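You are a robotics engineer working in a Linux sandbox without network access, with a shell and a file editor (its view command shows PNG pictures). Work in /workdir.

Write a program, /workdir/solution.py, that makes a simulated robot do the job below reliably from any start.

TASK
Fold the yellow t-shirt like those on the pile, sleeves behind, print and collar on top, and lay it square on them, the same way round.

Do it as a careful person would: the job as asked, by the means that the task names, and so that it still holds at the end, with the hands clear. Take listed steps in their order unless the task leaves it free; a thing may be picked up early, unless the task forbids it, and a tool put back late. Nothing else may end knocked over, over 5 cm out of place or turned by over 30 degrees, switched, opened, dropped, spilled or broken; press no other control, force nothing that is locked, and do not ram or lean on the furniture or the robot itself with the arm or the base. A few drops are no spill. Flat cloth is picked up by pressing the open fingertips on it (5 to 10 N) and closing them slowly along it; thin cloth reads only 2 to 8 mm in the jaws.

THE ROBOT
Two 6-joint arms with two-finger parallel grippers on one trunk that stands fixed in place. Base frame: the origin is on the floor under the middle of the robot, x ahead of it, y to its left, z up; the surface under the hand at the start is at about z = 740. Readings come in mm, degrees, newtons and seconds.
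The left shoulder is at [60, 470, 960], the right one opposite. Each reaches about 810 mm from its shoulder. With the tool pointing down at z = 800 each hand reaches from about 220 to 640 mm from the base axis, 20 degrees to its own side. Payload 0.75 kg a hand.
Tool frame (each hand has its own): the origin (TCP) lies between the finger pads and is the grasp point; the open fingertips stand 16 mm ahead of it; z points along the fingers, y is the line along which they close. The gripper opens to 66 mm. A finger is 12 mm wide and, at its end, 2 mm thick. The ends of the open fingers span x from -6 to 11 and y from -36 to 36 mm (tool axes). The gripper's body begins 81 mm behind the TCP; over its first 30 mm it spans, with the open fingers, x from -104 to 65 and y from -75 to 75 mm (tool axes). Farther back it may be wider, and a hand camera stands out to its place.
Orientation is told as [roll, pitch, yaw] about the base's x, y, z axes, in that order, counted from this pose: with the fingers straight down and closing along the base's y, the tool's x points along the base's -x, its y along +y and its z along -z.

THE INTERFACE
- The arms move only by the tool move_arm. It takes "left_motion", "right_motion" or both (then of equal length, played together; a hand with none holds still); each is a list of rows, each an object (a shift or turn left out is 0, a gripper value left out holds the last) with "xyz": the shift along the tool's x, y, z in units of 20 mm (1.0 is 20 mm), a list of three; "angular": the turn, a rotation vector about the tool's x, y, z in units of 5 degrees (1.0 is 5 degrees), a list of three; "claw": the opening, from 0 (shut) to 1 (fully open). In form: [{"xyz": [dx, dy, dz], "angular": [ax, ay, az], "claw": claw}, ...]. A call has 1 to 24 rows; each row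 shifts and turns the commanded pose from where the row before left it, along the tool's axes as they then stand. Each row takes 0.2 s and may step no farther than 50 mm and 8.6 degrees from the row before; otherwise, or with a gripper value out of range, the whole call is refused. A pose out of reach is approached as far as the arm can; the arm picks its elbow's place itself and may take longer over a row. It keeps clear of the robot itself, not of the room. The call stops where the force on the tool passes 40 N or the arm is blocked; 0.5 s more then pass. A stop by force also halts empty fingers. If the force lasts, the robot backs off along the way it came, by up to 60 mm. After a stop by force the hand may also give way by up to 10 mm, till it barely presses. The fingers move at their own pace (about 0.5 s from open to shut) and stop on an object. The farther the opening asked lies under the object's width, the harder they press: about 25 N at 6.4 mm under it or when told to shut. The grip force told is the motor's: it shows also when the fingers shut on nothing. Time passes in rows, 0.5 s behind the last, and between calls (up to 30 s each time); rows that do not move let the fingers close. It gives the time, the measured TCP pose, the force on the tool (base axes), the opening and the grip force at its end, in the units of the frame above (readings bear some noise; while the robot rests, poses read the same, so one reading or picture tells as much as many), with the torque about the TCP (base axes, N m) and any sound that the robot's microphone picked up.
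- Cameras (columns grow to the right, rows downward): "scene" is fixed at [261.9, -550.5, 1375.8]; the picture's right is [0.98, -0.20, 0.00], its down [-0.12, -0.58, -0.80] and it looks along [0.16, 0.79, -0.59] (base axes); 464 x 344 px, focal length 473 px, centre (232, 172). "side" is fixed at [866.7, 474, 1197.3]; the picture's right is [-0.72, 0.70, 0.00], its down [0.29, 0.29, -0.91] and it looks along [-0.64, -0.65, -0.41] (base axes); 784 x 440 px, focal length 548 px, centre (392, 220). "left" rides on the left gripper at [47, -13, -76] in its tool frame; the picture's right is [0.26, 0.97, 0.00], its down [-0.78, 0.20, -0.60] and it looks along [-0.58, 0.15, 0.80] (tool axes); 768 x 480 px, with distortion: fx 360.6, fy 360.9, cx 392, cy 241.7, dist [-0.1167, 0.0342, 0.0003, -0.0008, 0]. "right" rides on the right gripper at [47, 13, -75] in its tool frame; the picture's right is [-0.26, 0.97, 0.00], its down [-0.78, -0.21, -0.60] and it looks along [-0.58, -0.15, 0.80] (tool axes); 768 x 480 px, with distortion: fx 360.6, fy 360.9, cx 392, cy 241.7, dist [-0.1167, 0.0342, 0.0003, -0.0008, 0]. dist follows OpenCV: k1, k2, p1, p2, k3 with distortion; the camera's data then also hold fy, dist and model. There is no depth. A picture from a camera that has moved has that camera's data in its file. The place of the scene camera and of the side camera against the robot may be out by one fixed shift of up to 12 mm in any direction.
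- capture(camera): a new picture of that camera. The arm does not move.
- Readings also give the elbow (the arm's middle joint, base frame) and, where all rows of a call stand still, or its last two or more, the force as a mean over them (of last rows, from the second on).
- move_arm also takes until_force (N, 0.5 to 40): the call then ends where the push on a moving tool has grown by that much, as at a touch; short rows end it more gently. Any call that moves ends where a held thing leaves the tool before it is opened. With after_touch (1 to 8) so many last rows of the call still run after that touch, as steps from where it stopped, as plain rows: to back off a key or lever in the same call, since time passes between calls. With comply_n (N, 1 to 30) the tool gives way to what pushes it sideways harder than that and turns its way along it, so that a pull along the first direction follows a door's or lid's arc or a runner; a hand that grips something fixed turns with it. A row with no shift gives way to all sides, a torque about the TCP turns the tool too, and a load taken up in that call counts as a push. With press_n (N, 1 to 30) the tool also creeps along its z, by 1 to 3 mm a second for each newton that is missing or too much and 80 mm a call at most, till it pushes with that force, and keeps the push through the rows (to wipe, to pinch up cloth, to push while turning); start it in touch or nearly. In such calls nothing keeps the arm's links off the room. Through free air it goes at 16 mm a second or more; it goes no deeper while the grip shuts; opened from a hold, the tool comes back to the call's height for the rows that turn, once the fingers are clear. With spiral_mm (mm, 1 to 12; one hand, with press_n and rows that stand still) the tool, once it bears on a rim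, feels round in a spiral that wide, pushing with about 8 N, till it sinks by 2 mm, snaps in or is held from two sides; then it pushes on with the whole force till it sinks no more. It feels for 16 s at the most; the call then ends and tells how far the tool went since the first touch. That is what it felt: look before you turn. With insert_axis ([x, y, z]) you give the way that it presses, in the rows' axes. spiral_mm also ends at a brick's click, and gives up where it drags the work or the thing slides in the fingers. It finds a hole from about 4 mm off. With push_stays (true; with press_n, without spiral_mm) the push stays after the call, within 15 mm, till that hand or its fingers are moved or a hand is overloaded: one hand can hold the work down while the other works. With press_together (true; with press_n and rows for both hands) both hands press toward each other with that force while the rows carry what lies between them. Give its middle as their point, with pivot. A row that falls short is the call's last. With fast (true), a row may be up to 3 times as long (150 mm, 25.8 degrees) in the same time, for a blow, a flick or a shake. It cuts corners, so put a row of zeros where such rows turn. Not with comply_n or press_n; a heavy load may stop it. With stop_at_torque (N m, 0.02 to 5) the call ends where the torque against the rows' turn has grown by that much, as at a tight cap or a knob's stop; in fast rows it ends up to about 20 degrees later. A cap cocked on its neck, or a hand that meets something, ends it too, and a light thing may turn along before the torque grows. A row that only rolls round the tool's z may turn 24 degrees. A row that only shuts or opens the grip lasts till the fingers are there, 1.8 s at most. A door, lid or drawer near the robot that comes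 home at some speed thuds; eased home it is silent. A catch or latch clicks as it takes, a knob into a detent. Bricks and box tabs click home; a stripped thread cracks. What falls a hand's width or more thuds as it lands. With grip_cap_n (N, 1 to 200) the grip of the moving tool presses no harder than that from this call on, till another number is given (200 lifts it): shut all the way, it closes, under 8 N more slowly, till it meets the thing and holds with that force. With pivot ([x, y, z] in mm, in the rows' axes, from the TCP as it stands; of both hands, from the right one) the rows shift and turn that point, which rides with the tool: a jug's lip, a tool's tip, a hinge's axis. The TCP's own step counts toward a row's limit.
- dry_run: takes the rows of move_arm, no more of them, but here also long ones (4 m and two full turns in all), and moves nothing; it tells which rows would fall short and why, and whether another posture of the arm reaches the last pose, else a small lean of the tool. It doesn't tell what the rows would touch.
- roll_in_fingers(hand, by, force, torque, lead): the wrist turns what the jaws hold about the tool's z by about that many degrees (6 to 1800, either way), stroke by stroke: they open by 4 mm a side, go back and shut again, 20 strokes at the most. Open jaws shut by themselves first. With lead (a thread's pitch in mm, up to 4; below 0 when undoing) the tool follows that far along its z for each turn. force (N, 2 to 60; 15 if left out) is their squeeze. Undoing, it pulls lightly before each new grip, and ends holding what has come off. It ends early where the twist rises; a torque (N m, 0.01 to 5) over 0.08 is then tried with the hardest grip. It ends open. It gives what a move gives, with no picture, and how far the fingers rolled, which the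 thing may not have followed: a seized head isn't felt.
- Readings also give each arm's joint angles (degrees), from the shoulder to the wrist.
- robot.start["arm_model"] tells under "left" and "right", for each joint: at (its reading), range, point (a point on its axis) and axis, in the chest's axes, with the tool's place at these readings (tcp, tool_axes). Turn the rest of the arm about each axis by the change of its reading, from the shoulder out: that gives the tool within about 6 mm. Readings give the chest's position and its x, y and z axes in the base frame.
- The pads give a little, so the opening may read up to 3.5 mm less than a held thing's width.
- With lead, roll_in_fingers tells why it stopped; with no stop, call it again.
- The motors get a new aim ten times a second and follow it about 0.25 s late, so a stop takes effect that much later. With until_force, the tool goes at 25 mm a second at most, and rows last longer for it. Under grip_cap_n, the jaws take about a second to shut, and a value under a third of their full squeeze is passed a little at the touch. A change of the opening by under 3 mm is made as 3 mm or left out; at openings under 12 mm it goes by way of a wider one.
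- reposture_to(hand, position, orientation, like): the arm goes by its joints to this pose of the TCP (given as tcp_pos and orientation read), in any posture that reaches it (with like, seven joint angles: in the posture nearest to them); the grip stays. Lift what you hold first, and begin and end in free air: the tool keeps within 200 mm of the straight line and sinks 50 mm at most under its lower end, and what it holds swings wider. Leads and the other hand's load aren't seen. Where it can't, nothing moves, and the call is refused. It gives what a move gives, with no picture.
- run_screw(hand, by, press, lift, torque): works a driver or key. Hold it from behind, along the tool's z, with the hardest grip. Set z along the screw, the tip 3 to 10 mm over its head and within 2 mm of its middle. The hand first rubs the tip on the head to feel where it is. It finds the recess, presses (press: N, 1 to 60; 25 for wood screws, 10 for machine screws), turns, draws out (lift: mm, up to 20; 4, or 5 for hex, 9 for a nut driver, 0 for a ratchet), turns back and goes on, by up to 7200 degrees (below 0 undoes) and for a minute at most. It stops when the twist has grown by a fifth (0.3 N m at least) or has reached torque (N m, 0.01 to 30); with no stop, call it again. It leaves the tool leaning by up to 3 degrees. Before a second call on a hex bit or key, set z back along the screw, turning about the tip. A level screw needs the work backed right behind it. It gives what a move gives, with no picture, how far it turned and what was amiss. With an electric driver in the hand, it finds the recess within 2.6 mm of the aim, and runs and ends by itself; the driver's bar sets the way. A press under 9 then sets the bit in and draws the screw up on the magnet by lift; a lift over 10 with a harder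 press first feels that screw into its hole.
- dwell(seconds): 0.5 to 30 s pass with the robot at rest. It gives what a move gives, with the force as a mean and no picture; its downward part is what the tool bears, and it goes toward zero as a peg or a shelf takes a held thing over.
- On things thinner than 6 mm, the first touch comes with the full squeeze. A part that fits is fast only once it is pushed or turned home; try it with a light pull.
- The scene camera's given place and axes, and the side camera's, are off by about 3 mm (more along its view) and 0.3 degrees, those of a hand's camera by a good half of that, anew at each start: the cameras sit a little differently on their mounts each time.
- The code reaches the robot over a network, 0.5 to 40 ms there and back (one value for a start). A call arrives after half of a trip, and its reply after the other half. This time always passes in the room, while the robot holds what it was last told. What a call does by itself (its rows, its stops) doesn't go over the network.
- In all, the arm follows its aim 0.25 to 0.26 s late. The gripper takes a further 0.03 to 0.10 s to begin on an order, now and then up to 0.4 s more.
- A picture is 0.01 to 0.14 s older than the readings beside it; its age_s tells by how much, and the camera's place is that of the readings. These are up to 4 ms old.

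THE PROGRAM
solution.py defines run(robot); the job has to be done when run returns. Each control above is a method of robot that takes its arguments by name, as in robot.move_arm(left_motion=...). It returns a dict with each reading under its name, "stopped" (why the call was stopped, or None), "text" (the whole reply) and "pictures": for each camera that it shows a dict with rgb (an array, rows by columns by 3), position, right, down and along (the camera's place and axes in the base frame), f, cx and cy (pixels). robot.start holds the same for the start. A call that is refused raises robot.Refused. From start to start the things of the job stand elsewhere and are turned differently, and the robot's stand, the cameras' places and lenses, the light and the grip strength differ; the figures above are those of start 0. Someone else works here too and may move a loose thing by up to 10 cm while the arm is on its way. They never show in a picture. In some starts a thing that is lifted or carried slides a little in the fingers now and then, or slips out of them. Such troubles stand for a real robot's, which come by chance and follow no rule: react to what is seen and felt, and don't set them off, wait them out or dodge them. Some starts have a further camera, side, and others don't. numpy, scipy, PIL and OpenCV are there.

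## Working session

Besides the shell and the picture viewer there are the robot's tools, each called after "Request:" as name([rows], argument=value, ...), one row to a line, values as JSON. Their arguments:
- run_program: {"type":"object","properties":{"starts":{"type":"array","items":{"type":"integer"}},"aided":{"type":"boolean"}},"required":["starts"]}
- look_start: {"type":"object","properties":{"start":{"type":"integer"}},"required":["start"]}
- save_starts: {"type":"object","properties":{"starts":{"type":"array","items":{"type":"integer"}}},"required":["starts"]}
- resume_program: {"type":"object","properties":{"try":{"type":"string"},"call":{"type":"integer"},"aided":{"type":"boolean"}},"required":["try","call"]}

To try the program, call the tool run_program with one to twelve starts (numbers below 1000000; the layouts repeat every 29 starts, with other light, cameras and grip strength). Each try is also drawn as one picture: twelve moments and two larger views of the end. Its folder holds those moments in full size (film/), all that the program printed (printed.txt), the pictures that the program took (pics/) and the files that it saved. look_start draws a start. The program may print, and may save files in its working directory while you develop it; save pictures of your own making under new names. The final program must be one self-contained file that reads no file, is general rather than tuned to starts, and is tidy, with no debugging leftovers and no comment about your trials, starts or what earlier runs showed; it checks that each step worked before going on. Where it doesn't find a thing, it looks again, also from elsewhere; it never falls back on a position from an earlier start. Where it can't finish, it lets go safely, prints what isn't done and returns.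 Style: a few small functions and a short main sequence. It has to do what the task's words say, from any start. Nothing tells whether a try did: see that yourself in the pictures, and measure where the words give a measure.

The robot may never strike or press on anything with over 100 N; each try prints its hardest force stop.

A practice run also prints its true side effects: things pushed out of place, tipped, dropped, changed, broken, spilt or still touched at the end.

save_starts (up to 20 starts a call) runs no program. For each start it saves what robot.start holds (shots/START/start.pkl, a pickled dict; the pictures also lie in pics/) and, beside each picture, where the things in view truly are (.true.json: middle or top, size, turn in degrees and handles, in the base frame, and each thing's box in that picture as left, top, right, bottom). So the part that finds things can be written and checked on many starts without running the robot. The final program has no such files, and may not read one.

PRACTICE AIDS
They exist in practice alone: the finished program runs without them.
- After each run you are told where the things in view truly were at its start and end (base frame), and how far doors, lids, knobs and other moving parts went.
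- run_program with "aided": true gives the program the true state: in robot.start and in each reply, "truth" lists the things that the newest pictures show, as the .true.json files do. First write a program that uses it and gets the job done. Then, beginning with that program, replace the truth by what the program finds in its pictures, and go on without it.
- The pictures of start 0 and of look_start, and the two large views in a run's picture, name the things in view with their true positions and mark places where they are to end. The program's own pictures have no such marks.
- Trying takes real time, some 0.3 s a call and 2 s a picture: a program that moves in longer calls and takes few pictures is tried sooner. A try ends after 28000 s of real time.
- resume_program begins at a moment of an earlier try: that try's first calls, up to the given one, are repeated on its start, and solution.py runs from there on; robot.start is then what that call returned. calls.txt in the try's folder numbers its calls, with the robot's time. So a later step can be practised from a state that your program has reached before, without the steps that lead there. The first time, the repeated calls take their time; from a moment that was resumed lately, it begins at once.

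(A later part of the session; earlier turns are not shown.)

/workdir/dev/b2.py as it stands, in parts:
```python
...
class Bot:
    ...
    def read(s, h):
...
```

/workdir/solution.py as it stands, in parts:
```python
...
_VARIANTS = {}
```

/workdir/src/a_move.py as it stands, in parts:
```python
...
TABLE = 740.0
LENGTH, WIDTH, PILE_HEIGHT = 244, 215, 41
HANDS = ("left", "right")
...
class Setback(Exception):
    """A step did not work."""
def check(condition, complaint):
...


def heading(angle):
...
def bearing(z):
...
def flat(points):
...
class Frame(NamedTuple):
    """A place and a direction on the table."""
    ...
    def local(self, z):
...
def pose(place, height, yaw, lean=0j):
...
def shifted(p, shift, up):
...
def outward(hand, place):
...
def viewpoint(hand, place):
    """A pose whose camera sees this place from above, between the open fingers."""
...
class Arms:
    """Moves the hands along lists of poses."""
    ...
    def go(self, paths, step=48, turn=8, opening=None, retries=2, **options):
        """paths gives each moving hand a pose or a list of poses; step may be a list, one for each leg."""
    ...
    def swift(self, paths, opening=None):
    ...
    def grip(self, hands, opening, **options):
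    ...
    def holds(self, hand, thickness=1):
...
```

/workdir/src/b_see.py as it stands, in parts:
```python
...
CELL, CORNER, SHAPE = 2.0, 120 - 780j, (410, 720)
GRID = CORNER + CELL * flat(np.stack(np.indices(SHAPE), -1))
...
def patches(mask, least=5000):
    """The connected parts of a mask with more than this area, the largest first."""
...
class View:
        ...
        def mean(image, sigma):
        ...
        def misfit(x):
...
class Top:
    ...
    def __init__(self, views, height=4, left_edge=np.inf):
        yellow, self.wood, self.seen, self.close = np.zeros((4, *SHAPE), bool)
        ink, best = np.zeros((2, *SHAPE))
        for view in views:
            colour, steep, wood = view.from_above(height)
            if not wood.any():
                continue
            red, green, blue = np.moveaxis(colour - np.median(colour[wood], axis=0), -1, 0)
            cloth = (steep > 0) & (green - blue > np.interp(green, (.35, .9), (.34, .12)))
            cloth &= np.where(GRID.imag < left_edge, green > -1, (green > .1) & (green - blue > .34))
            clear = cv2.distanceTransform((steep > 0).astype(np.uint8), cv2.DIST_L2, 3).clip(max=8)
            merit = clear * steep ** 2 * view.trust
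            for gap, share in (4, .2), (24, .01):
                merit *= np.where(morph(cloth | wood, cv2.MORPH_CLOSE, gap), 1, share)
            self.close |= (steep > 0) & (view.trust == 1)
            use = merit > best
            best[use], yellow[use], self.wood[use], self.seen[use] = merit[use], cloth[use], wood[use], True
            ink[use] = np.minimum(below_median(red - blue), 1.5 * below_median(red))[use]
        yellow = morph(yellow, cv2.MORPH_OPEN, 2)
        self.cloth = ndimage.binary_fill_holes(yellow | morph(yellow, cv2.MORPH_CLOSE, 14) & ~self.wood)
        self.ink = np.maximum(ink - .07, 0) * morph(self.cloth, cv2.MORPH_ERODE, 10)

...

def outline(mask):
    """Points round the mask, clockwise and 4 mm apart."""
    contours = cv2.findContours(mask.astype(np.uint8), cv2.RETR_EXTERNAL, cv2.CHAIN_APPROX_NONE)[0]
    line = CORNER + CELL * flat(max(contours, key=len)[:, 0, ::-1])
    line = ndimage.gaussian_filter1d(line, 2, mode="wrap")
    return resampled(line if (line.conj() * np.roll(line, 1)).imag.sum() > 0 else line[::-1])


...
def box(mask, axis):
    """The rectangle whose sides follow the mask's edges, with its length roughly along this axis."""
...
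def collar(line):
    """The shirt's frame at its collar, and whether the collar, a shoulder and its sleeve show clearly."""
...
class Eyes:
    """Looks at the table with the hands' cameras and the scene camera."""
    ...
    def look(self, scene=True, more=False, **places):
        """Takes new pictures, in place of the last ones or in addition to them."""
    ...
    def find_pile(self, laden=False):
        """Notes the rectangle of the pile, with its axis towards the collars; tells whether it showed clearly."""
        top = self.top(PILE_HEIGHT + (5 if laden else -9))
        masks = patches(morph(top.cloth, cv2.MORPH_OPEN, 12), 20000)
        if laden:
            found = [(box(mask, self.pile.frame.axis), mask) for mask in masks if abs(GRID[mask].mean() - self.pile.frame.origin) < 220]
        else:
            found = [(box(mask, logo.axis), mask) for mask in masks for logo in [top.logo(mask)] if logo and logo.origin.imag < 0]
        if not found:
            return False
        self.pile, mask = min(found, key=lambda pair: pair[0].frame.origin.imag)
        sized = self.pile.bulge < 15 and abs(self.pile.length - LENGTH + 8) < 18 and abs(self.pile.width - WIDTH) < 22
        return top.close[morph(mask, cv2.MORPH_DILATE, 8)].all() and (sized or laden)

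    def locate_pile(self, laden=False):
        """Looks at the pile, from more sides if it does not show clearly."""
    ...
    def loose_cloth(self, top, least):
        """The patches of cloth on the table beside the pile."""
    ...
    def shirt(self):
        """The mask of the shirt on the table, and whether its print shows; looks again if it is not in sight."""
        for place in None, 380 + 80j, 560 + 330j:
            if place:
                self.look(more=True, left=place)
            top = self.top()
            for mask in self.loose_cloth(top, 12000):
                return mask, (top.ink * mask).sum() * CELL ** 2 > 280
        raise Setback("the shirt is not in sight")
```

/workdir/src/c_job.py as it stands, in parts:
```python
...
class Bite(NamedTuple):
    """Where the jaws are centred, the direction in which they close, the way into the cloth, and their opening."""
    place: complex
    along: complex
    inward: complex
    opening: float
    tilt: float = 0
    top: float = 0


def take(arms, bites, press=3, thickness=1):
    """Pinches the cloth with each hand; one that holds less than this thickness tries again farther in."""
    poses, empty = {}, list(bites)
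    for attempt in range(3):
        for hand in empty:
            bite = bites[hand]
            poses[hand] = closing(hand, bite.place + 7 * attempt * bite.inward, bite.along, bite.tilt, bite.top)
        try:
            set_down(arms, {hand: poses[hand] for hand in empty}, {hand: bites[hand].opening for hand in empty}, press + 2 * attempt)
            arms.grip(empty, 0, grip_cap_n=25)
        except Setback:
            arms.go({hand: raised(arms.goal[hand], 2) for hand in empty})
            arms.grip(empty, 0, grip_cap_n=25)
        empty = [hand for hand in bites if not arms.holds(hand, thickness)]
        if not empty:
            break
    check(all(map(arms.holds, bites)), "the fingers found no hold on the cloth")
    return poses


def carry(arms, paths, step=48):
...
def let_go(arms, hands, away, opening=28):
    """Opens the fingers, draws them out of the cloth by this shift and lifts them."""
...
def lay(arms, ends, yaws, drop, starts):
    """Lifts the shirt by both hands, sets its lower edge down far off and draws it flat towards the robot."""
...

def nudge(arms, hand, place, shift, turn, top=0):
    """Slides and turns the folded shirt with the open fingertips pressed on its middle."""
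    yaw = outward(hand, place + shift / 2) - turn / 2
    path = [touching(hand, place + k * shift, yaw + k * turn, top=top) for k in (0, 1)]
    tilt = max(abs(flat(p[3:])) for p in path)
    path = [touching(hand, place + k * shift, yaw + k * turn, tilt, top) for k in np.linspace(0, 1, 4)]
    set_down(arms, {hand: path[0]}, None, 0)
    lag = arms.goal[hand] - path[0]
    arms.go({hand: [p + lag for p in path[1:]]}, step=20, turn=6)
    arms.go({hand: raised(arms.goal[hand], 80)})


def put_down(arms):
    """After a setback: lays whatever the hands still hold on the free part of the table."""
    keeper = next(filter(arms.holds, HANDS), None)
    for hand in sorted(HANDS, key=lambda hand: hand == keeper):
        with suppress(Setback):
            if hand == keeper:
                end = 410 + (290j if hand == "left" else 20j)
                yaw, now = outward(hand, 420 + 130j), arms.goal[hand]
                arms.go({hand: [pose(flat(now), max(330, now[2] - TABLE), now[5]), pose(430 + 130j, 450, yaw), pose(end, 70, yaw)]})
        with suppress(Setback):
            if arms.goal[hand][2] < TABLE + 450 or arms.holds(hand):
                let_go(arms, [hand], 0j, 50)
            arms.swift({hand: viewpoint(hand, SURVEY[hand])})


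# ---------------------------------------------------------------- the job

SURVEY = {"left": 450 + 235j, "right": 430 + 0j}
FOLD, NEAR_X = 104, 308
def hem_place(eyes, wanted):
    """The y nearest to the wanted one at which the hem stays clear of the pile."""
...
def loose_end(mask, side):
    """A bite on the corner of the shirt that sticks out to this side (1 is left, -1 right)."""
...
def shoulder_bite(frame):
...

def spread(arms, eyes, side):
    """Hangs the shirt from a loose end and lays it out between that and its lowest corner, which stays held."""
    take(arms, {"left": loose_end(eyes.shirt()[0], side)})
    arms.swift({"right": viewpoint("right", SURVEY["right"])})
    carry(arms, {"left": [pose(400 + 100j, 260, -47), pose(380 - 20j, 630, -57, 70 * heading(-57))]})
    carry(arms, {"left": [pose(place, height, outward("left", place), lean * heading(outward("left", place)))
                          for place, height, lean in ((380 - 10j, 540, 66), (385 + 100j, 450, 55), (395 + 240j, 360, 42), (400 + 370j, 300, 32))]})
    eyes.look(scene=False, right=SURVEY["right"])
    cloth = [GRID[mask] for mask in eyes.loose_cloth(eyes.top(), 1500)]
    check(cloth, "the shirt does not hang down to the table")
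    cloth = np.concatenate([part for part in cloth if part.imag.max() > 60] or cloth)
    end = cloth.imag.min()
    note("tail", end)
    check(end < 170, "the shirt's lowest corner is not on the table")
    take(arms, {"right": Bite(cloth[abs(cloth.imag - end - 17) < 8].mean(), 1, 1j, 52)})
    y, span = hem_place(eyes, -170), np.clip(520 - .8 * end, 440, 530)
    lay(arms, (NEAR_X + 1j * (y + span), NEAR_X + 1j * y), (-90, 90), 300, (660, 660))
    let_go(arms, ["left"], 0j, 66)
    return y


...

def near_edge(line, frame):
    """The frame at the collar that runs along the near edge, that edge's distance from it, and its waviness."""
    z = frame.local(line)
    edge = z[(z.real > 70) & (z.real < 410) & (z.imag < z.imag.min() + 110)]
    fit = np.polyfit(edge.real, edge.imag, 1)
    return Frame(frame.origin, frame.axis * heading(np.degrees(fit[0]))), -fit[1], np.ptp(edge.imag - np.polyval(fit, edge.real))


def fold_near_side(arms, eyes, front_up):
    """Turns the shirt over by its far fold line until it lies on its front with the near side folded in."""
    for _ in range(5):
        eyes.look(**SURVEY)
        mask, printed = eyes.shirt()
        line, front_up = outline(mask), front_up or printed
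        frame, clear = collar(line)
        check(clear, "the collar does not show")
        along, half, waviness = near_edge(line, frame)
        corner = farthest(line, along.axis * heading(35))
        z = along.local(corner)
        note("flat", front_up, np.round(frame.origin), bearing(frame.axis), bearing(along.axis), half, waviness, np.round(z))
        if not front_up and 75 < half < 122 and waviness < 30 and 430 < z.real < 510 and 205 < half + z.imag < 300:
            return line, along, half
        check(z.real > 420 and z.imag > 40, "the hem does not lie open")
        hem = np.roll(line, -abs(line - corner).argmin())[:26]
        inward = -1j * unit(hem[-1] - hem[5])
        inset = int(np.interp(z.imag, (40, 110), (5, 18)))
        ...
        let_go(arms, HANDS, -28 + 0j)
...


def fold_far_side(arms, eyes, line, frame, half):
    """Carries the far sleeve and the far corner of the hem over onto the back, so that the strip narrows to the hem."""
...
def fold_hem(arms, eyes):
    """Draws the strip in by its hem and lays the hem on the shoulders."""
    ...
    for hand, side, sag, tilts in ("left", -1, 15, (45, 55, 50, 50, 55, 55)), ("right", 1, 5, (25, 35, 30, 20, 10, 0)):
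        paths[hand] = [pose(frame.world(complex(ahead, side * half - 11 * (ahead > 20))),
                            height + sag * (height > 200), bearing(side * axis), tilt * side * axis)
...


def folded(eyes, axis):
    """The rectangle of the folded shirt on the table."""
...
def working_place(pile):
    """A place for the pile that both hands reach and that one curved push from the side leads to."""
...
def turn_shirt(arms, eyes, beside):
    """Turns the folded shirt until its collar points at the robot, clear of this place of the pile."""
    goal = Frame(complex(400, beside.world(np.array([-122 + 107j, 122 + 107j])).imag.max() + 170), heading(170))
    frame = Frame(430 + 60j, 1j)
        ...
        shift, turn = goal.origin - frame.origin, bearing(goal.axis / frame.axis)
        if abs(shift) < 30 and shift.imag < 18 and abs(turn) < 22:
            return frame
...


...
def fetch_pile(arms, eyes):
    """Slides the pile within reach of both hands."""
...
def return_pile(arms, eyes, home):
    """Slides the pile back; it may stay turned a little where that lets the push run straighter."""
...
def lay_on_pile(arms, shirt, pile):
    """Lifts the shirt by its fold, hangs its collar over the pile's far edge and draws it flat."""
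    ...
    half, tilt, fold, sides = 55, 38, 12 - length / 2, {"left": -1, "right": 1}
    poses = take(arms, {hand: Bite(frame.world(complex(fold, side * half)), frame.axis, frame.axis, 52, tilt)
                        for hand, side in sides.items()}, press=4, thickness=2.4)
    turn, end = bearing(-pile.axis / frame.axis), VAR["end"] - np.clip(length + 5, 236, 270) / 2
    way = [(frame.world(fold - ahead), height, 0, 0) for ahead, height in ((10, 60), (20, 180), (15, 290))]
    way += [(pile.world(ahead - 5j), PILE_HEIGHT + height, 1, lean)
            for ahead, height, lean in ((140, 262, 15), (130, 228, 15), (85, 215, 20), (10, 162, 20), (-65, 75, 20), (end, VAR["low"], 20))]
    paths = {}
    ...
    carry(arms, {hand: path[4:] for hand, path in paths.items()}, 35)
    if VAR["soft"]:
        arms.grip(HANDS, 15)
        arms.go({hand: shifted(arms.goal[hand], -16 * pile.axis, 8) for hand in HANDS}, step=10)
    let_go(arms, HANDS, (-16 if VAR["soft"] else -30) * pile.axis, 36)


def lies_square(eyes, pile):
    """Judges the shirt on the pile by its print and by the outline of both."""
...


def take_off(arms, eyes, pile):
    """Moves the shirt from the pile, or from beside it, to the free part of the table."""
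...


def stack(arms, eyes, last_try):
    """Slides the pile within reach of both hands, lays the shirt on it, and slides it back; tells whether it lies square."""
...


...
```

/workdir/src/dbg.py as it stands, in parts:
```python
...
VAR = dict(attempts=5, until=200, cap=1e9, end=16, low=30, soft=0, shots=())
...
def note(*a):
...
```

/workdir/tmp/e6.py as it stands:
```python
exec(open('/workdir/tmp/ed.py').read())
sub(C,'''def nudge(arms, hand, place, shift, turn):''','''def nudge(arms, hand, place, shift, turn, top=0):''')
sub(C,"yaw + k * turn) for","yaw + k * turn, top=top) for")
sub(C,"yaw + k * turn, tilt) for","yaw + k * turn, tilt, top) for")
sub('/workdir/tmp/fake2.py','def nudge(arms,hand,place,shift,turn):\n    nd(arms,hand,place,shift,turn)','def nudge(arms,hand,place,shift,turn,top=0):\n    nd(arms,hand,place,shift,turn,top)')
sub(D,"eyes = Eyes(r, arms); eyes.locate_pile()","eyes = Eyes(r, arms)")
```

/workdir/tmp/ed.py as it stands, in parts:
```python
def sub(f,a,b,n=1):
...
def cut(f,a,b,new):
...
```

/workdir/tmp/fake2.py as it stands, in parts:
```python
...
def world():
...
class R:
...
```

```bash
cd /workdir; cat src/dbg.py; cat tmp/build.py; cat tmp/ed.py; cat tmp/t6.py
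```

```text
# ================================================================ development only
import time as _time, traceback as _tb
np.set_printoptions(suppress=True, precision=1, linewidth=200)
_LOG = open("log.txt", "w")
VAR = dict(attempts=5, until=200, cap=1e9, end=16, low=30, soft=0, shots=())
_S = dict(t=0, n=0, k=0)
def _f(a):
    if isinstance(a, (float, np.floating)): return f"{a:.1f}"
    if isinstance(a, tuple): return "(" + " ".join(map(_f, a)) + ")"
    return str(a)
def note(*a):
    print(f"{_S['t']:.0f}s #{_S['n']}", *map(_f, a), file=_LOG, flush=True)
class _Robot:
    def __init__(s, r): s.r, s.start, s.Refused = r, r.start, r.Refused
    def move_arm(s, **k):
        L = s.r.move_arm(**k); _S['t'] = L['t']; _S['n'] += 1
        if L['t'] > VAR['cap']: raise _Enough
        extra = [l for l in L['text'].split('\n') if l and ':' not in l[:32] and 'joints allow' not in l]
        if L['stopped'] or extra: note("!!", L['stopped'], extra)
        return L
    def dwell(s, **k): _S['n'] += 1; return s.r.dwell(**k)
    def capture(s, camera):
        L = s.r.capture(camera=camera); _S['n'] += 1
        for t in L.get('truth') or []:
            if 'own_corners' in t: _S['truth'] = t
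            elif 'size' in t: _S.setdefault('pile', {})[t['centre'][2]] = (t['centre'][:2], t['yaw'] + 90)
        return L
_call = Arms.call
def _logged(s, rows, **o):
    ok = _call(s, rows, **o)
    for h in rows:
        note("  .", h, len(rows[h]), s.sent[h].round(), "err", (s.measured(h) - s.sent[h])[:3].round(), "F", np.round(s.reply[h + "_force"]), "w", s.reply[h + "_gripper_width"])
    if (VAR['shots'] == 1 or _S.get('step') in VAR['shots']) and any(map(s.holds, HANDS)):
        for c in 'scene', 'side':
            if c in s.robot.start['pictures']: s.robot.capture(c)
    return ok
Arms.call = _logged
def _save(eyes):
    im = np.zeros((*SHAPE, 3), np.uint8); best = np.zeros(SHAPE)
    for v in eyes.views:
        c, steep, _ = v.from_above(6); u = steep > best; best[u] = steep[u]; im[u] = np.clip(np.exp(c[u]) - 3, 0, 255)
    _S['k'] += 1
    cv2.imwrite(f"top{_S['k']:02d}_{_S.get('step')}.png", im[..., ::-1])
    t = _S.pop('truth', None)
    note("LOOK", _S['k'], _S.get('step'), "fix", [v.fix.round(2).tolist() for v in eyes.views])
    if t: note("  truth", {k: v for k, v in t.items() if k not in ("name", "box")}, _S.pop('pile', []))
_look = Eyes.look
def _looked(s, *a, **k):
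    _look(s, *a, **k); _save(s)
Eyes.look = _looked
class _Enough(Exception): pass
def _wrap(name):
    f = globals()[name]
    def g(*a, **k):
        old = _S.get('step'); _S['step'] = name; note("STEP", name)
        if name == 'locate_pile': _save(a[0]); note('left edge', a[0].left_edge)
        try: return f(*a, **k)
        except Setback as e: note("SETBACK", name, e); raise
        finally:
            _S['step'] = old
            if name == 'spread' and old == 'lay_out' and _S['t'] > VAR['until'] + 60: raise _Enough
    globals()[name] = g
for _n in "spread lay_out fold_near_side fold_far_side fold_hem stack turn_shirt return_pile slide_pile lay_on_pile lies_square take_off put_down".split(): _wrap(_n)
_run = run
def resumed(robot):
    r = _Robot(robot); r.start = dict(robot.start, pictures={})
    for n in "scene", "side":
        try: r.start['pictures'][n] = r.capture(n)['pictures'][n]
        except Exception: pass
    q = open('/workdir/tmp/queue.txt').read().split('\n'); open('/workdir/tmp/queue.txt', 'w').write('\n'.join(q[1:])); note('EXP', q[0])
    arms = Arms(r); import re, glob
    for hand in HANDS:  # the commanded pose of the earlier try
        for f in glob.glob('/workdir/runs/' + q[0].split('#')[1].strip() + '*/log.txt'):
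            P = [np.array(m.split(), float) for m in re.findall(r'\. ' + hand + r' \d+ \[([^]]*)\] err \[([^]]*)\]', open(f).read()) for m in [m[0] + ' ' + m[1]]]
            p = min(P, key=lambda p: np.linalg.norm(p[:3] + p[6:] - arms.goal[hand][:3]))
            note('sync', hand, p, arms.goal[hand]); arms.goal[hand] = arms.sent[hand] = p[:6]
    eyes = Eyes(r, arms)
    globals().update(arms=arms, eyes=eyes, robot=r)
    try: exec(open('/workdir/src/exp.py').read() + '\n' + q[0], globals())
    except Setback as e: print('Setback', e)
def run(robot):
    note("clock", _time.strftime('%H:%M:%S'))
    if robot.start.get('t', 0) > 1:
        try: resumed(robot)
        except _Enough: pass
        except Exception: note("CRASH", _tb.format_exc()); print('crash')
        return note("END", _time.strftime('%H:%M:%S'))
    key = round(robot.start['left_tcp_pos'][0] + 1000 * robot.start['left_tcp_pos'][1])
    VAR.update(_VARIANTS.get(key, {})); note("VAR", VAR)
    try: _run(_Robot(robot))
    except _Enough: pass
    except Exception: note("CRASH", _tb.format_exc()); print('crash')
    note("END", _time.strftime('%H:%M:%S'))
# build.py [final] | build.py "start:dict" ...
import sys,pickle
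src=''.join(open(f'/workdir/src/{f}.py').read() for f in ('a_move','b_see','c_job'))
if sys.argv[1:]!=['final']:
    V={}
    for a in sys.argv[1:]:
        ss,d=a.split(':',1)
        for s in ss.split(','):
            p=pickle.load(open(f'/workdir/shots/{s}/start.pkl','rb'))['left_tcp_pos']; V[round(p[0]+1000*p[1])]=eval(f'dict({d})')
    src+=open('/workdir/src/dbg.py').read()+f'_VARIANTS = {V!r}\n'
open('/workdir/solution.py','w').write(src)
def sub(f,a,b,n=1):
    s=open(f).read(); assert s.count(a)>=1,(f,a); open(f,'w').write(s.replace(a,b) if n==0 else s.replace(a,b,n))
def cut(f,a,b,new):
    s=open(f).read(); i=s.index(a); j=s.index(b,i) if b else len(s); open(f,'w').write(s[:i]+new+s[j:])
A,B,C,D=(f'/workdir/src/{n}.py' for n in ('a_move','b_see','c_job','dbg'))
import sys,glob,numpy as np,cv2
sys.path.insert(0,'/workdir/tmp'); from geo import *
ns={}; exec(open('/workdir/src/a_move.py').read()+open('/workdir/src/b_see.py').read(),ns); globals().update({k:v for k,v in ns.items() if not k.startswith('__')})
L=[]
for r,n in ('053_start13',2),('053_start17',-1),('053_start2',2),('052_start8',2):
    f=sorted(glob.glob(f'/workdir/runs/{r}/pics/*_right.png'))[n]; v=View('right',loadpic(f)); t=Top([v],32 if n>0 else 46)
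    c,s,w=v.from_above(32 if n>0 else 46); m=np.median(c[w],axis=0); d=c-m
    P=[p for p in patches(morph(t.cloth,cv2.MORPH_OPEN,12),20000) if GRID[p].mean().imag<-150 and GRID[p].mean().real<700][0]; i,j=np.argwhere(P).mean(0).astype(int)
    print(r,'wood',np.exp(m).round(),'cloth',np.median(d[P],axis=0).round(2)); 
    for k in range(44,76,4): print('   ',2*k,d[i-30,j-k].round(2),(d[i-30,j-k,1]-d[i-30,j-k,2]).round(2),(d[i-30,j-k,0]-d[i-30,j-k,1]).round(2),int(P[i-30,j-k]))
    im=np.clip(np.exp(c)*1.3,0,255).astype('u1')[...,::-1].copy(); cv2.drawContours(im,cv2.findContours(P.astype('u1'),0,1)[0],-1,(0,255,0))
    L.append(cv2.resize(im[i-95:i+95,max(j-95,0):max(j-95,0)+190][::-1,::-1],None,fx=2,fy=2))
cv2.imwrite('/workdir/tmp/a.png',grid(L,4))
```

```bash
cd /workdir; cp src/a_move.py tmp/a_move_v4.py; cp src/b_see.py tmp/b_see_v4.py; cp src/c_job.py tmp/c_job_v4.py
cat > tmp/e1.py <<'EOF'
exec(open('/workdir/tmp/ed.py').read())
# perception
sub(B,"np.interp(green, (.35, .9), (.34, .12))","np.interp(green, (-.6, -.2, .35, .9), (.48, .34, .34, .12))")
sub(B,"""        if not found:
            return False
        self.pile, mask""","""        if self.pile:
            found = [pair for pair in found if pair[0].length < LENGTH + 70 and pair[0].width < WIDTH + 70]
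        if not found:
            return False
        self.pile, mask""")
sub(B,"""def outline(mask):""","""def area(mask):
    return mask.sum() * CELL ** 2


def outline(mask):""")
sub(B,"(top.ink * mask).sum() * CELL ** 2 > 280","area(top.ink * mask) > 280")
# nudge without top
sub(C,"def nudge(arms, hand, place, shift, turn, top=0):","def nudge(arms, hand, place, shift, turn):")
sub(C,"yaw + k * turn, top=top) for k in (0, 1)]","yaw + k * turn) for k in (0, 1)]")
sub(C,"yaw + k * turn, tilt, top) for k in np","yaw + k * turn, tilt) for k in np")
cut(C,"def put_down(arms):","# ---------------------------------------------------------------- the job",'''def put_down(arms):
    """Lays whatever the hands still hold stretched out on the free part of the table."""
    keeper = next(filter(arms.holds, HANDS), None)
    for hand in sorted(HANDS, key=lambda hand: hand == keeper):
        with suppress(Setback):
            if hand == keeper:
                now, way = arms.goal[hand], (400 - 20j, 410 + 310j) if hand == "left" else (380 + 150j, 420 - 20j)
                arms.go({hand: [pose(flat(now), max(330, now[2] - TABLE), now[5]),
                                *(pose(place, height, outward(hand, place)) for place, height in zip(way, (440, 60)))]})
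        with suppress(Setback):
            if arms.goal[hand][2] < TABLE + 450 or arms.holds(hand):
                let_go(arms, [hand], 0j, 50)
            arms.swift({hand: viewpoint(hand, SURVEY[hand])})


''')
cut(C,"def spread(arms, eyes, side):","def near_edge(line, frame):",'''def trail(arms, eyes, side):
    """Hangs the shirt from a loose end so that its lowest corner trails on the table; gives a bite on that corner."""
    for _ in range(3):
        take(arms, {"left": loose_end(eyes.shirt()[0], side)})
        arms.swift({"right": viewpoint("right", SURVEY["right"])})
        carry(arms, {"left": [pose(400 + 100j, 260, -47), pose(380 - 20j, 630, -57, 70 * heading(-57))]})
        carry(arms, {"left": [pose(place, height, outward("left", place), lean * heading(outward("left", place)))
                              for place, height, lean in ((380 - 10j, 540, 66), (385 + 100j, 450, 55), (395 + 240j, 360, 42), (400 + 370j, 300, 32))]})
        eyes.look(scene=False, right=SURVEY["right"])
        cloth = np.concatenate([[], *(GRID[mask] for mask in eyes.loose_cloth(eyes.top(), 1500) if GRID[mask].imag.max() > 60)])
        end = cloth.imag.min(initial=np.inf)
        note("tail", end)
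        if end < 150:
            return Bite(cloth[abs(cloth.imag - end - 17) < 8].mean(), 1, 1j, 52)
        put_down(arms)
        eyes.look(**SURVEY)
        side = -1
    raise Setback("the shirt's lowest corner did not come to lie on the table")


def spread(arms, eyes, side):
    """Lays the shirt out between a loose end and the corner opposite to it, which stays held."""
    bite = trail(arms, eyes, side)
    take(arms, {"right": bite})
    y, span = hem_place(eyes, -170), np.clip(534 - .8 * bite.place.imag, 440, 530)
    lay(arms, (NEAR_X + 1j * (y + span), NEAR_X + 1j * y), (-90, 90), 300, (660, 660))
    let_go(arms, ["left"], 0j, 66)
    return y


def lay_out(arms, eyes, again):
    """Lays the shirt flat with its collar to the left; tells whether its front is up."""
    eyes.look(**SURVEY)
    side = 1 if again and area(eyes.shirt()[0]) > 70000 else -1
    for _ in range(4):
        eyes.look(left=480 + 1j * (spread(arms, eyes, side) + 290))
        mask, printed = eyes.shirt()
        frame, clear = collar(outline(mask))
        note("diagonal", clear, printed, bearing(frame.axis), area(mask))
        if clear and abs(bearing(frame.axis * heading(120))) < 50 and area(mask) > 85000:
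            yaw = take(arms, {"left": shoulder_bite(frame)})["left"][5] - bearing(frame.axis) - 90
            y = hem_place(eyes, -70 if printed else -130)
            lay(arms, (NEAR_X + 20 + 1j * (y + 410), NEAR_X + 1j * y), (yaw, 90), 400, (780, 690))
            let_go(arms, HANDS, -28 + 0j)
            return not printed
        let_go(arms, ["right"], 0j)
        eyes.look(**SURVEY)
        side = -1
    raise Setback("the collar did not come to lie open")


''')
sub(C,'check(z.real > 420 and z.imag > 40,','check(abs(z) > 430 and z.imag > 40,')
sub(C,"side * half - 11 * (ahead > 20)","side * half - 6 * (ahead > 20)")
sub(C,"pile.world(ahead - 5j)","pile.world(ahead - 2j)")
sub(C,'''    if VAR["soft"]:
        arms.grip(HANDS, 15)
        arms.go({hand: shifted(arms.goal[hand], -16 * pile.axis, 8) for hand in HANDS}, step=10)
    let_go(arms, HANDS, (-16 if VAR["soft"] else -30) * pile.axis, 36)
''','''    arms.grip(HANDS, 15)
    arms.go({hand: shifted(arms.goal[hand], -16 * pile.axis, 8) for hand in HANDS}, step=10)
    let_go(arms, HANDS, -16 * pile.axis, 36)
''')
sub(C,'VAR["end"] - np.clip','18 - np.clip')
sub(C,'(end, VAR["low"], 20)','(end, 26, 20)')
sub(C,'''    goal = Frame(complex(400, beside.world(np.array([-122 + 107j, 122 + 107j])).imag.max() + 170), heading(170))''','''    goal = Frame(complex(390, beside.world(30 + 107j).imag + 172), heading(170))''')
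sub(C,"shift.imag < 18","abs(shift.imag) < 20")
cut(C,"def lies_square(eyes, pile):","def take_off(",'''def misfit(eyes, pile):
    """How far the shirt is from lying square on the pile, judged by its print and by the outline of both."""
    eyes.look(scene=False, right=pile.origin)
    top = eyes.top(PILE_HEIGHT + 10)
    masks = patches(top.cloth & (abs(GRID - pile.origin) < 300))
    logo = top.logo(masks[0]) if masks else None
    check(logo and not eyes.loose_cloth(top, 12000), "the shirt does not lie on the pile with its print up")
    z, found = pile.local(outline(masks[0])), box(masks[0], pile.axis)
    note("on pile", np.round(pile.local(logo.origin)), bearing(logo.axis / pile.axis), z.real.min(), z.real.max(), z.imag.min(), z.imag.max(), bearing(found.frame.axis / pile.axis), found[1:])
    return max(abs(z.real).max() - LENGTH / 2, abs(z.imag).max() - WIDTH / 2, found.width - WIDTH, 1.7 * found.bulge,
               abs(pile.local(logo.origin) + 4 - 2j), 3 * abs(bearing(found.frame.axis / pile.axis)))


''')
cut(C,"def stack(arms, eyes, last_try):",None,'''def stack(arms, eyes, tolerance):
    """Slides the pile within reach of both hands, lays the shirt on it, and slides it back; gives the misfit."""
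    frame = turn_shirt(arms, eyes, working_place(eyes.locate_pile()))
    home = eyes.locate_pile()
    note("home", np.round(home.origin), bearing(home.axis))
    try:
        place = fetch_pile(arms, eyes)
        eyes.look(left=frame.origin + 40j)
        lay_on_pile(arms, folded(eyes, frame.axis), place)
        off = misfit(eyes, place)
        note("misfit", off, tolerance)
        check(off < tolerance, "the shirt does not lie square on the pile")
        return off
    except Setback:
        take_off(arms, eyes, eyes.pile.frame)
        eyes.locate_pile()
        raise
    finally:
        return_pile(arms, eyes, home)


def run(robot):
    arms, eyes = Arms(robot), None
    for attempt, tolerance in enumerate((21, 22, 23, 24, 25, 25, 30, 45)):
        try:
            eyes = eyes or Eyes(robot, arms)
            eyes.locate_pile()
            front_up = lay_out(arms, eyes, attempt > 0)
            fold_far_side(arms, eyes, *fold_near_side(arms, eyes, front_up))
            fold_hem(arms, eyes)
            square = stack(arms, eyes, tolerance) < 25
            print("The shirt lies folded on the pile." if square else "Not done: the shirt lies on the pile, but not square.")
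            return
        except Setback as setback:
            print("Setback:", setback)
            put_down(arms)
    print("Not done: the shirt is not folded on the pile.")
''')
# dip variant
sub(C,"    top: float = 0\n","    top: float = 0\n    dip: float = 0\n")
sub(C,"bite.along, bite.tilt, bite.top)\n","bite.along, bite.tilt, bite.top)\n            poses[hand][3:5] += bite.dip * np.array([bite.inward.real, bite.inward.imag])\n")
sub(C,"frame.axis, frame.axis, 52, tilt)","frame.axis, frame.axis, 52, tilt, dip=VAR['dip'])")
sub(C,"Bite(frame.world(complex(fold, side * half))","Bite(frame.world(complex(fold + VAR['deep'] * (hand == 'left'), side * half))")
sub(D,"end=16, low=30, soft=0,","dip=0, deep=0,")
sub(D,"lay_on_pile lies_square","lay_on_pile misfit")
EOF
python3 tmp/e1.py && python3 tmp/t6.py | grep start; grep -n "nudge\|lies_square\|VAR" tmp/fake2.py; cat tmp/sk2.py; python3 tmp/sk2.py 052 053 | head -40
```

```text
053_start13 wood [109.  87.  85.] cloth [ 0.41  0.33 -0.27]
053_start17 wood [128.  96.  88.] cloth [ 0.29  0.15 -0.62]
053_start2 wood [112.  91.  86.] cloth [ 0.37  0.28 -0.35]
052_start8 wood [75. 56. 55.] cloth [0.68 0.65 0.01]
17:nd=S.nudge
18:def nudge(arms,hand,place,shift,turn,top=0):
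20:S.nudge=nudge
81:if os.environ.get('BAD'): S.lies_square=lambda *a: False; S.VAR['until']=100
82:S.VAR['soft']=1
import glob,re,sys,numpy as np
for r in sys.argv[1:]:
  for f in sorted(glob.glob(f'runs/{r}_*/log.txt')):
    L=open(f).read().split('\n')
    for i in [i for i,l in enumerate(L) if 'STEP lay_on_pile' in l]:
        M={'left':[],'right':[]}; res=None
        for l in L[i:]:
            m=re.search(r'\. (\w+) (\d+) \[([^]]*)\] err \[([^]]*)\] F \[([^]]*)\] w (\S+)',l)
            if m: M[m[1]].append(np.r_[np.array(m[3].split()+m[4].split()+m[5].split(),float),float(m[6])])
            if 'on pile' in l: res=l.split(); break
            if 'SETBACK' in l: break
        if not res: continue
        o=[]
        for h in M:
            k=[j for j,q in enumerate(M[h]) if q[12]<12][0]; a,b,c=M[h][k-1],M[h][k],M[h][k+1]
            o.append(f"{h[0]} n{k} tilt {abs(complex(a[3],a[4])):2.0f} yaw {a[5]:4.0f} z {a[2]:.0f}{a[8]:+3.0f} Fz {a[11]:3.0f} {b[11]:3.0f} w {b[12]} {c[12]}")
        print(f[5:-8].replace('_start',':').ljust(7),*o,res[-4],sep=' | ')
052:0   | l n3 tilt 38 yaw  -87 z 751+12 Fz  14  10 w 4.8 4.2 | r n3 tilt 45 yaw   73 z 754+11 Fz   7   6 w 6.5 6.3 | 1.8
052:10  | l n3 tilt 38 yaw  -93 z 751+12 Fz  12  10 w 3.6 3.4 | r n3 tilt 46 yaw   87 z 754+14 Fz   5   6 w 5.2 4.9 | 0.2
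052:11  | l n3 tilt 38 yaw  -86 z 750+20 Fz  20  15 w 3.7 3.3 | r n3 tilt 46 yaw   74 z 757 +6 Fz   9   7 w 4.3 4.1 | -0.9
052:12  | l n3 tilt 38 yaw  -86 z 748+15 Fz  14   9 w 4.8 4.3 | r n3 tilt 44 yaw   84 z 755+10 Fz   6   6 w 6.4 6.2 | -3.0
052:22  | l n3 tilt 38 yaw  -90 z 748+19 Fz  17  12 w 6.9 6.3 | r n3 tilt 42 yaw   85 z 758+10 Fz   7   7 w 6.3 6.0 | 2.6
052:5   | l n3 tilt 38 yaw  -86 z 753 +8 Fz   8   6 w 5.3 5.3 | r n3 tilt 46 yaw   74 z 755+12 Fz   6   4 w 5.0 4.6 | -3.5
052:6   | l n3 tilt 38 yaw  -89 z 750+17 Fz  12  11 w 2.0 51.7 | r n3 tilt 46 yaw   66 z 754+12 Fz   5   7 w 2.6 2.4 | 6.2
052:7   | l n3 tilt 38 yaw  -88 z 749+13 Fz   9   8 w 7.0 6.6 | r n3 tilt 48 yaw   77 z 762 +4 Fz   4   4 w 3.5 3.5 | -0.8
052:8   | l n3 tilt 38 yaw  -87 z 751 +9 Fz  10   8 w 6.5 6.0 | r n3 tilt 44 yaw   83 z 760 +7 Fz   7   5 w 4.5 4.5 | -1.5
053:1   | l n3 tilt 38 yaw  -85 z 752+11 Fz  11   8 w 6.5 5.5 | r n3 tilt 47 yaw   70 z 747+26 Fz   9  11 w 6.5 6.5 | -6.9
053:13  | l n3 tilt 38 yaw  -89 z 750+17 Fz  18  12 w 3.1 3.1 | r n3 tilt 41 yaw   76 z 749+18 Fz   6   8 w 4.2 4.2 | -4.4
053:14  | l n3 tilt 38 yaw  -89 z 752 +9 Fz  10   9 w 6.1 5.8 | r n3 tilt 39 yaw   91 z 750+15 Fz   7   7 w 7.2 7.0 | -3.1
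053:15  | l n3 tilt 38 yaw  -85 z 750+11 Fz  11   8 w 6.5 5.3 | r n3 tilt 48 yaw   55 z 757 +4 Fz   6   3 w 5.3 4.9 | -4.3
053:17  | l n3 tilt 38 yaw  -91 z 755 +5 Fz   8   6 w 5.3 4.7 | r n3 tilt 43 yaw   89 z 753+24 Fz  11   9 w 6.2 6.2 | -7.3
053:2   | l n3 tilt 38 yaw  -86 z 750+14 Fz  14  10 w 1.7 52.4 | r n3 tilt 46 yaw   74 z 754+13 Fz   7   7 w 5.9 5.6 | -3.5
053:20  | l n3 tilt 38 yaw  -91 z 749+12 Fz  10  11 w 3.0 2.4 | r n3 tilt 44 yaw   89 z 748+17 Fz   5   9 w 6.5 5.9 | -11.3
053:21  | l n3 tilt 38 yaw  -86 z 751+21 Fz  20  16 w 7.9 6.6 | r n3 tilt 48 yaw   69 z 756 +9 Fz   6   5 w 5.3 5.3 | 3.5
053:3   | l n3 tilt 38 yaw  -92 z 756 +7 Fz   9   7 w 6.2 5.6 | r n3 tilt 42 yaw   83 z 749 +9 Fz   4   4 w 4.2 4.2 | 2.0
053:4   | l n3 tilt 38 yaw  -88 z 749+12 Fz  11  10 w 5.0 4.5 | r n3 tilt 43 yaw   77 z 751+13 Fz   7   8 w 5.9 5.9 | -8.1
```

View /workdir/tmp/a.png

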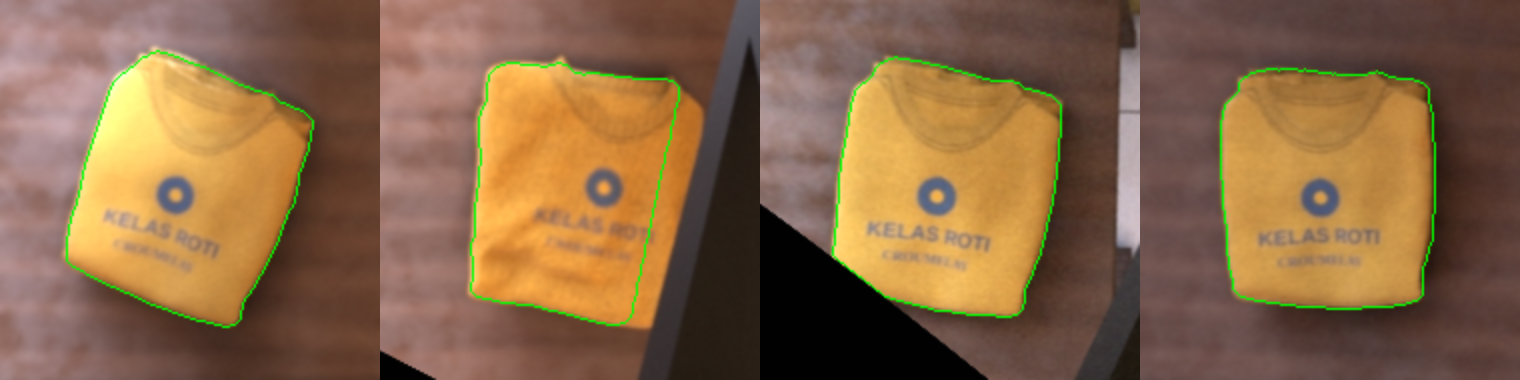

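```bash
cd /workdir; python3 - <<'EOF'
exec(open('/workdir/tmp/ed.py').read())
F='/workdir/tmp/fake2.py'
sub(F,"shift,turn,top=0)","shift,turn)")
sub(F,"S.lies_square=lambda *a: False","S.misfit=lambda *a: 99")
sub(F,"S.VAR['soft']=1","S.VAR['dip']=7")
sub(D,"    VAR.update(_VARIANTS.get(key, {}))","    VAR.update(_VARIANTS.get(key, {}) or _RANDOM[key % len(_RANDOM)])")
open('/workdir/tmp/build.py','w').write(r'''# build.py final "key=val,.." | build.py "s1,s2:key=val" "*:key=val" ...
import sys,pickle,re,ast
src=''.join(open(f'/workdir/src/{f}.py').read() for f in ('a_move','b_see','c_job'))
if sys.argv[1:2]==['final']:
    src=re.sub(r'^ *note\(.*\)\n','',src,flags=re.M)
    assert 'VAR' not in src and 'note(' not in src
    ast.parse(src)
else:
    V={}; R=[]
    for a in sys.argv[1:]:
        ss,d=a.split(':',1); d=eval(f'dict({d})')
        if ss=='*': R.append(d); continue
        for s in ss.split(','):
            p=pickle.load(open(f'/workdir/shots/{s}/start.pkl','rb'))['left_tcp_pos']; V[round(p[0]+1000*p[1])]=d
    src+=open('/workdir/src/dbg.py').read()+f'_VARIANTS = {V!r}\n_RANDOM = {R or [{}]!r}\n'
open('/workdir/solution.py','w').write(src)
''')
EOF
sed -n 15,22p tmp/fake2.py; python3 tmp/build.py "*:dip=5,deep=2,until=520" "*:dip=9,deep=2,until=520"; time python3 tmp/fake2.py 24 583-320j 12; grep '!!\|CRASH\|SETB\|misfit' tmp/f/log.txt | head -20;  BAD=1 python3 tmp/fake2.py 24 583-320j 12; grep '!!\|CRASH\|SETB\|misfit' tmp/f/log.txt | head -20
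```

```text
    return im
DOWN0=S.box(C['down'][1]>0,1j).frame; state=dict(bundle=S.Frame(425+80j,S.heading(88)),n=0)
nd=S.nudge
def nudge(arms,hand,place,shift,turn):
    nd(arms,hand,place,shift,turn,top); b=state['bundle']; state['bundle']=S.Frame(b.origin+.95*shift,b.axis*S.heading(.8*turn))
S.nudge=nudge
sp=S.push
def slide(arms,a,b):
crash
117s #88 CRASH Traceback (most recent call last):
crash
117s #88 CRASH Traceback (most recent call last):
real	0m22.315s
user	0m23.186s
sys	0m0.608s
```

```bash
cd /workdir; sed -i 's/nd(arms,hand,place,shift,turn,top)/nd(arms,hand,place,shift,turn)/' tmp/fake2.py; python3 tmp/fake2.py 24 583-320j 12; grep -A12 'CRASH' tmp/f/log.txt; grep '!!\|SETB\|misfit' tmp/f/log.txt | head -20;  BAD=1 python3 tmp/fake2.py 24 583-320j 12; grep -A12 'CRASH' tmp/f/log.txt; grep '!!\|SETB\|misfit' tmp/f/log.txt | head -20
```

```text
The shirt lies folded on the pile.
142s #108   !! pile right [470.2  73.2 776.7  -0.1  39.1  76.9] 788.9
142s #108   !! pile right [470.2  73.2 766.    0.5  39.5  76.9] 777.9
142s #108   !! pile right [470.2  73.2 755.4   1.7  40.4  76.9] 766.6
143s #109   !! pile right [470.2  73.2 755.4   1.7  40.4  76.9] 766.6
155s #117 STEP misfit
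157s #119 LOOK 15 misfit fix [[0.02, 0.04, 0.01, -0.17, 0.45, 0.27]]
157s #119 misfit 3.4 21
Setback: the shirt does not lie square on the pile
Setback: the shirt does not lie square on the pile
Setback: the shirt does not lie square on the pile
Setback: the shirt does not lie square on the pile
142s #108   !! pile right [470.2  73.2 776.7  -0.1  39.1  76.9] 788.9
142s #108   !! pile right [470.2  73.2 766.    0.5  39.5  76.9] 777.9
142s #108   !! pile right [470.2  73.2 755.4   1.7  40.4  76.9] 766.6
143s #109   !! pile right [470.2  73.2 755.4   1.7  40.4  76.9] 766.6
155s #117 misfit 99 21
185s #137 SETBACK stack the shirt does not lie square on the pile
309s #232   !! pile right [469.6  58.3 776.7   0.5  39.   75.9] 788.9
309s #232   !! pile right [469.6  58.3 766.    0.5  39.   75.9] 778.2
309s #232   !! pile right [469.6  58.3 755.4   0.5  39.   75.9] 767.5
310s #233   !! pile right [469.6  58.3 755.4   0.5  39.   75.9] 767.5
322s #241 misfit 99 22
352s #261 SETBACK stack the shirt does not lie square on the pile
479s #362   !! pile right [468.7  50.6 776.7   0.8  39.   75.5] 788.9
479s #362   !! pile right [468.7  50.6 766.    0.8  39.   75.5] 778.2
479s #362   !! pile right [468.7  50.6 755.4   0.8  39.   75.5] 767.5
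480s #363   !! pile right [468.7  50.6 755.4   0.8  39.   75.5] 767.5
492s #371 misfit 99 23
525s #397 SETBACK stack the shirt does not lie square on the pile
648s #492   !! pile right [473.4  44.2 776.7   0.6  39.   75.9] 788.9
648s #492   !! pile right [473.4  44.2 766.    0.6  39.   75.9] 778.2
```

```bash
cd /workdir; python3 - <<'EOF'
exec(open('/workdir/tmp/ed.py').read())
sub(C,"imag + 172)","imag + 176)")
sub(C,"abs(shift.imag) < 20","-22 < shift.imag < 15")
EOF
python3 tmp/build.py "*:dip=5,deep=2,until=500" "*:dip=9,deep=2,until=500"; python3 tmp/fake2.py 24 583-320j 12
```

```text
The shirt lies folded on the pile.
```

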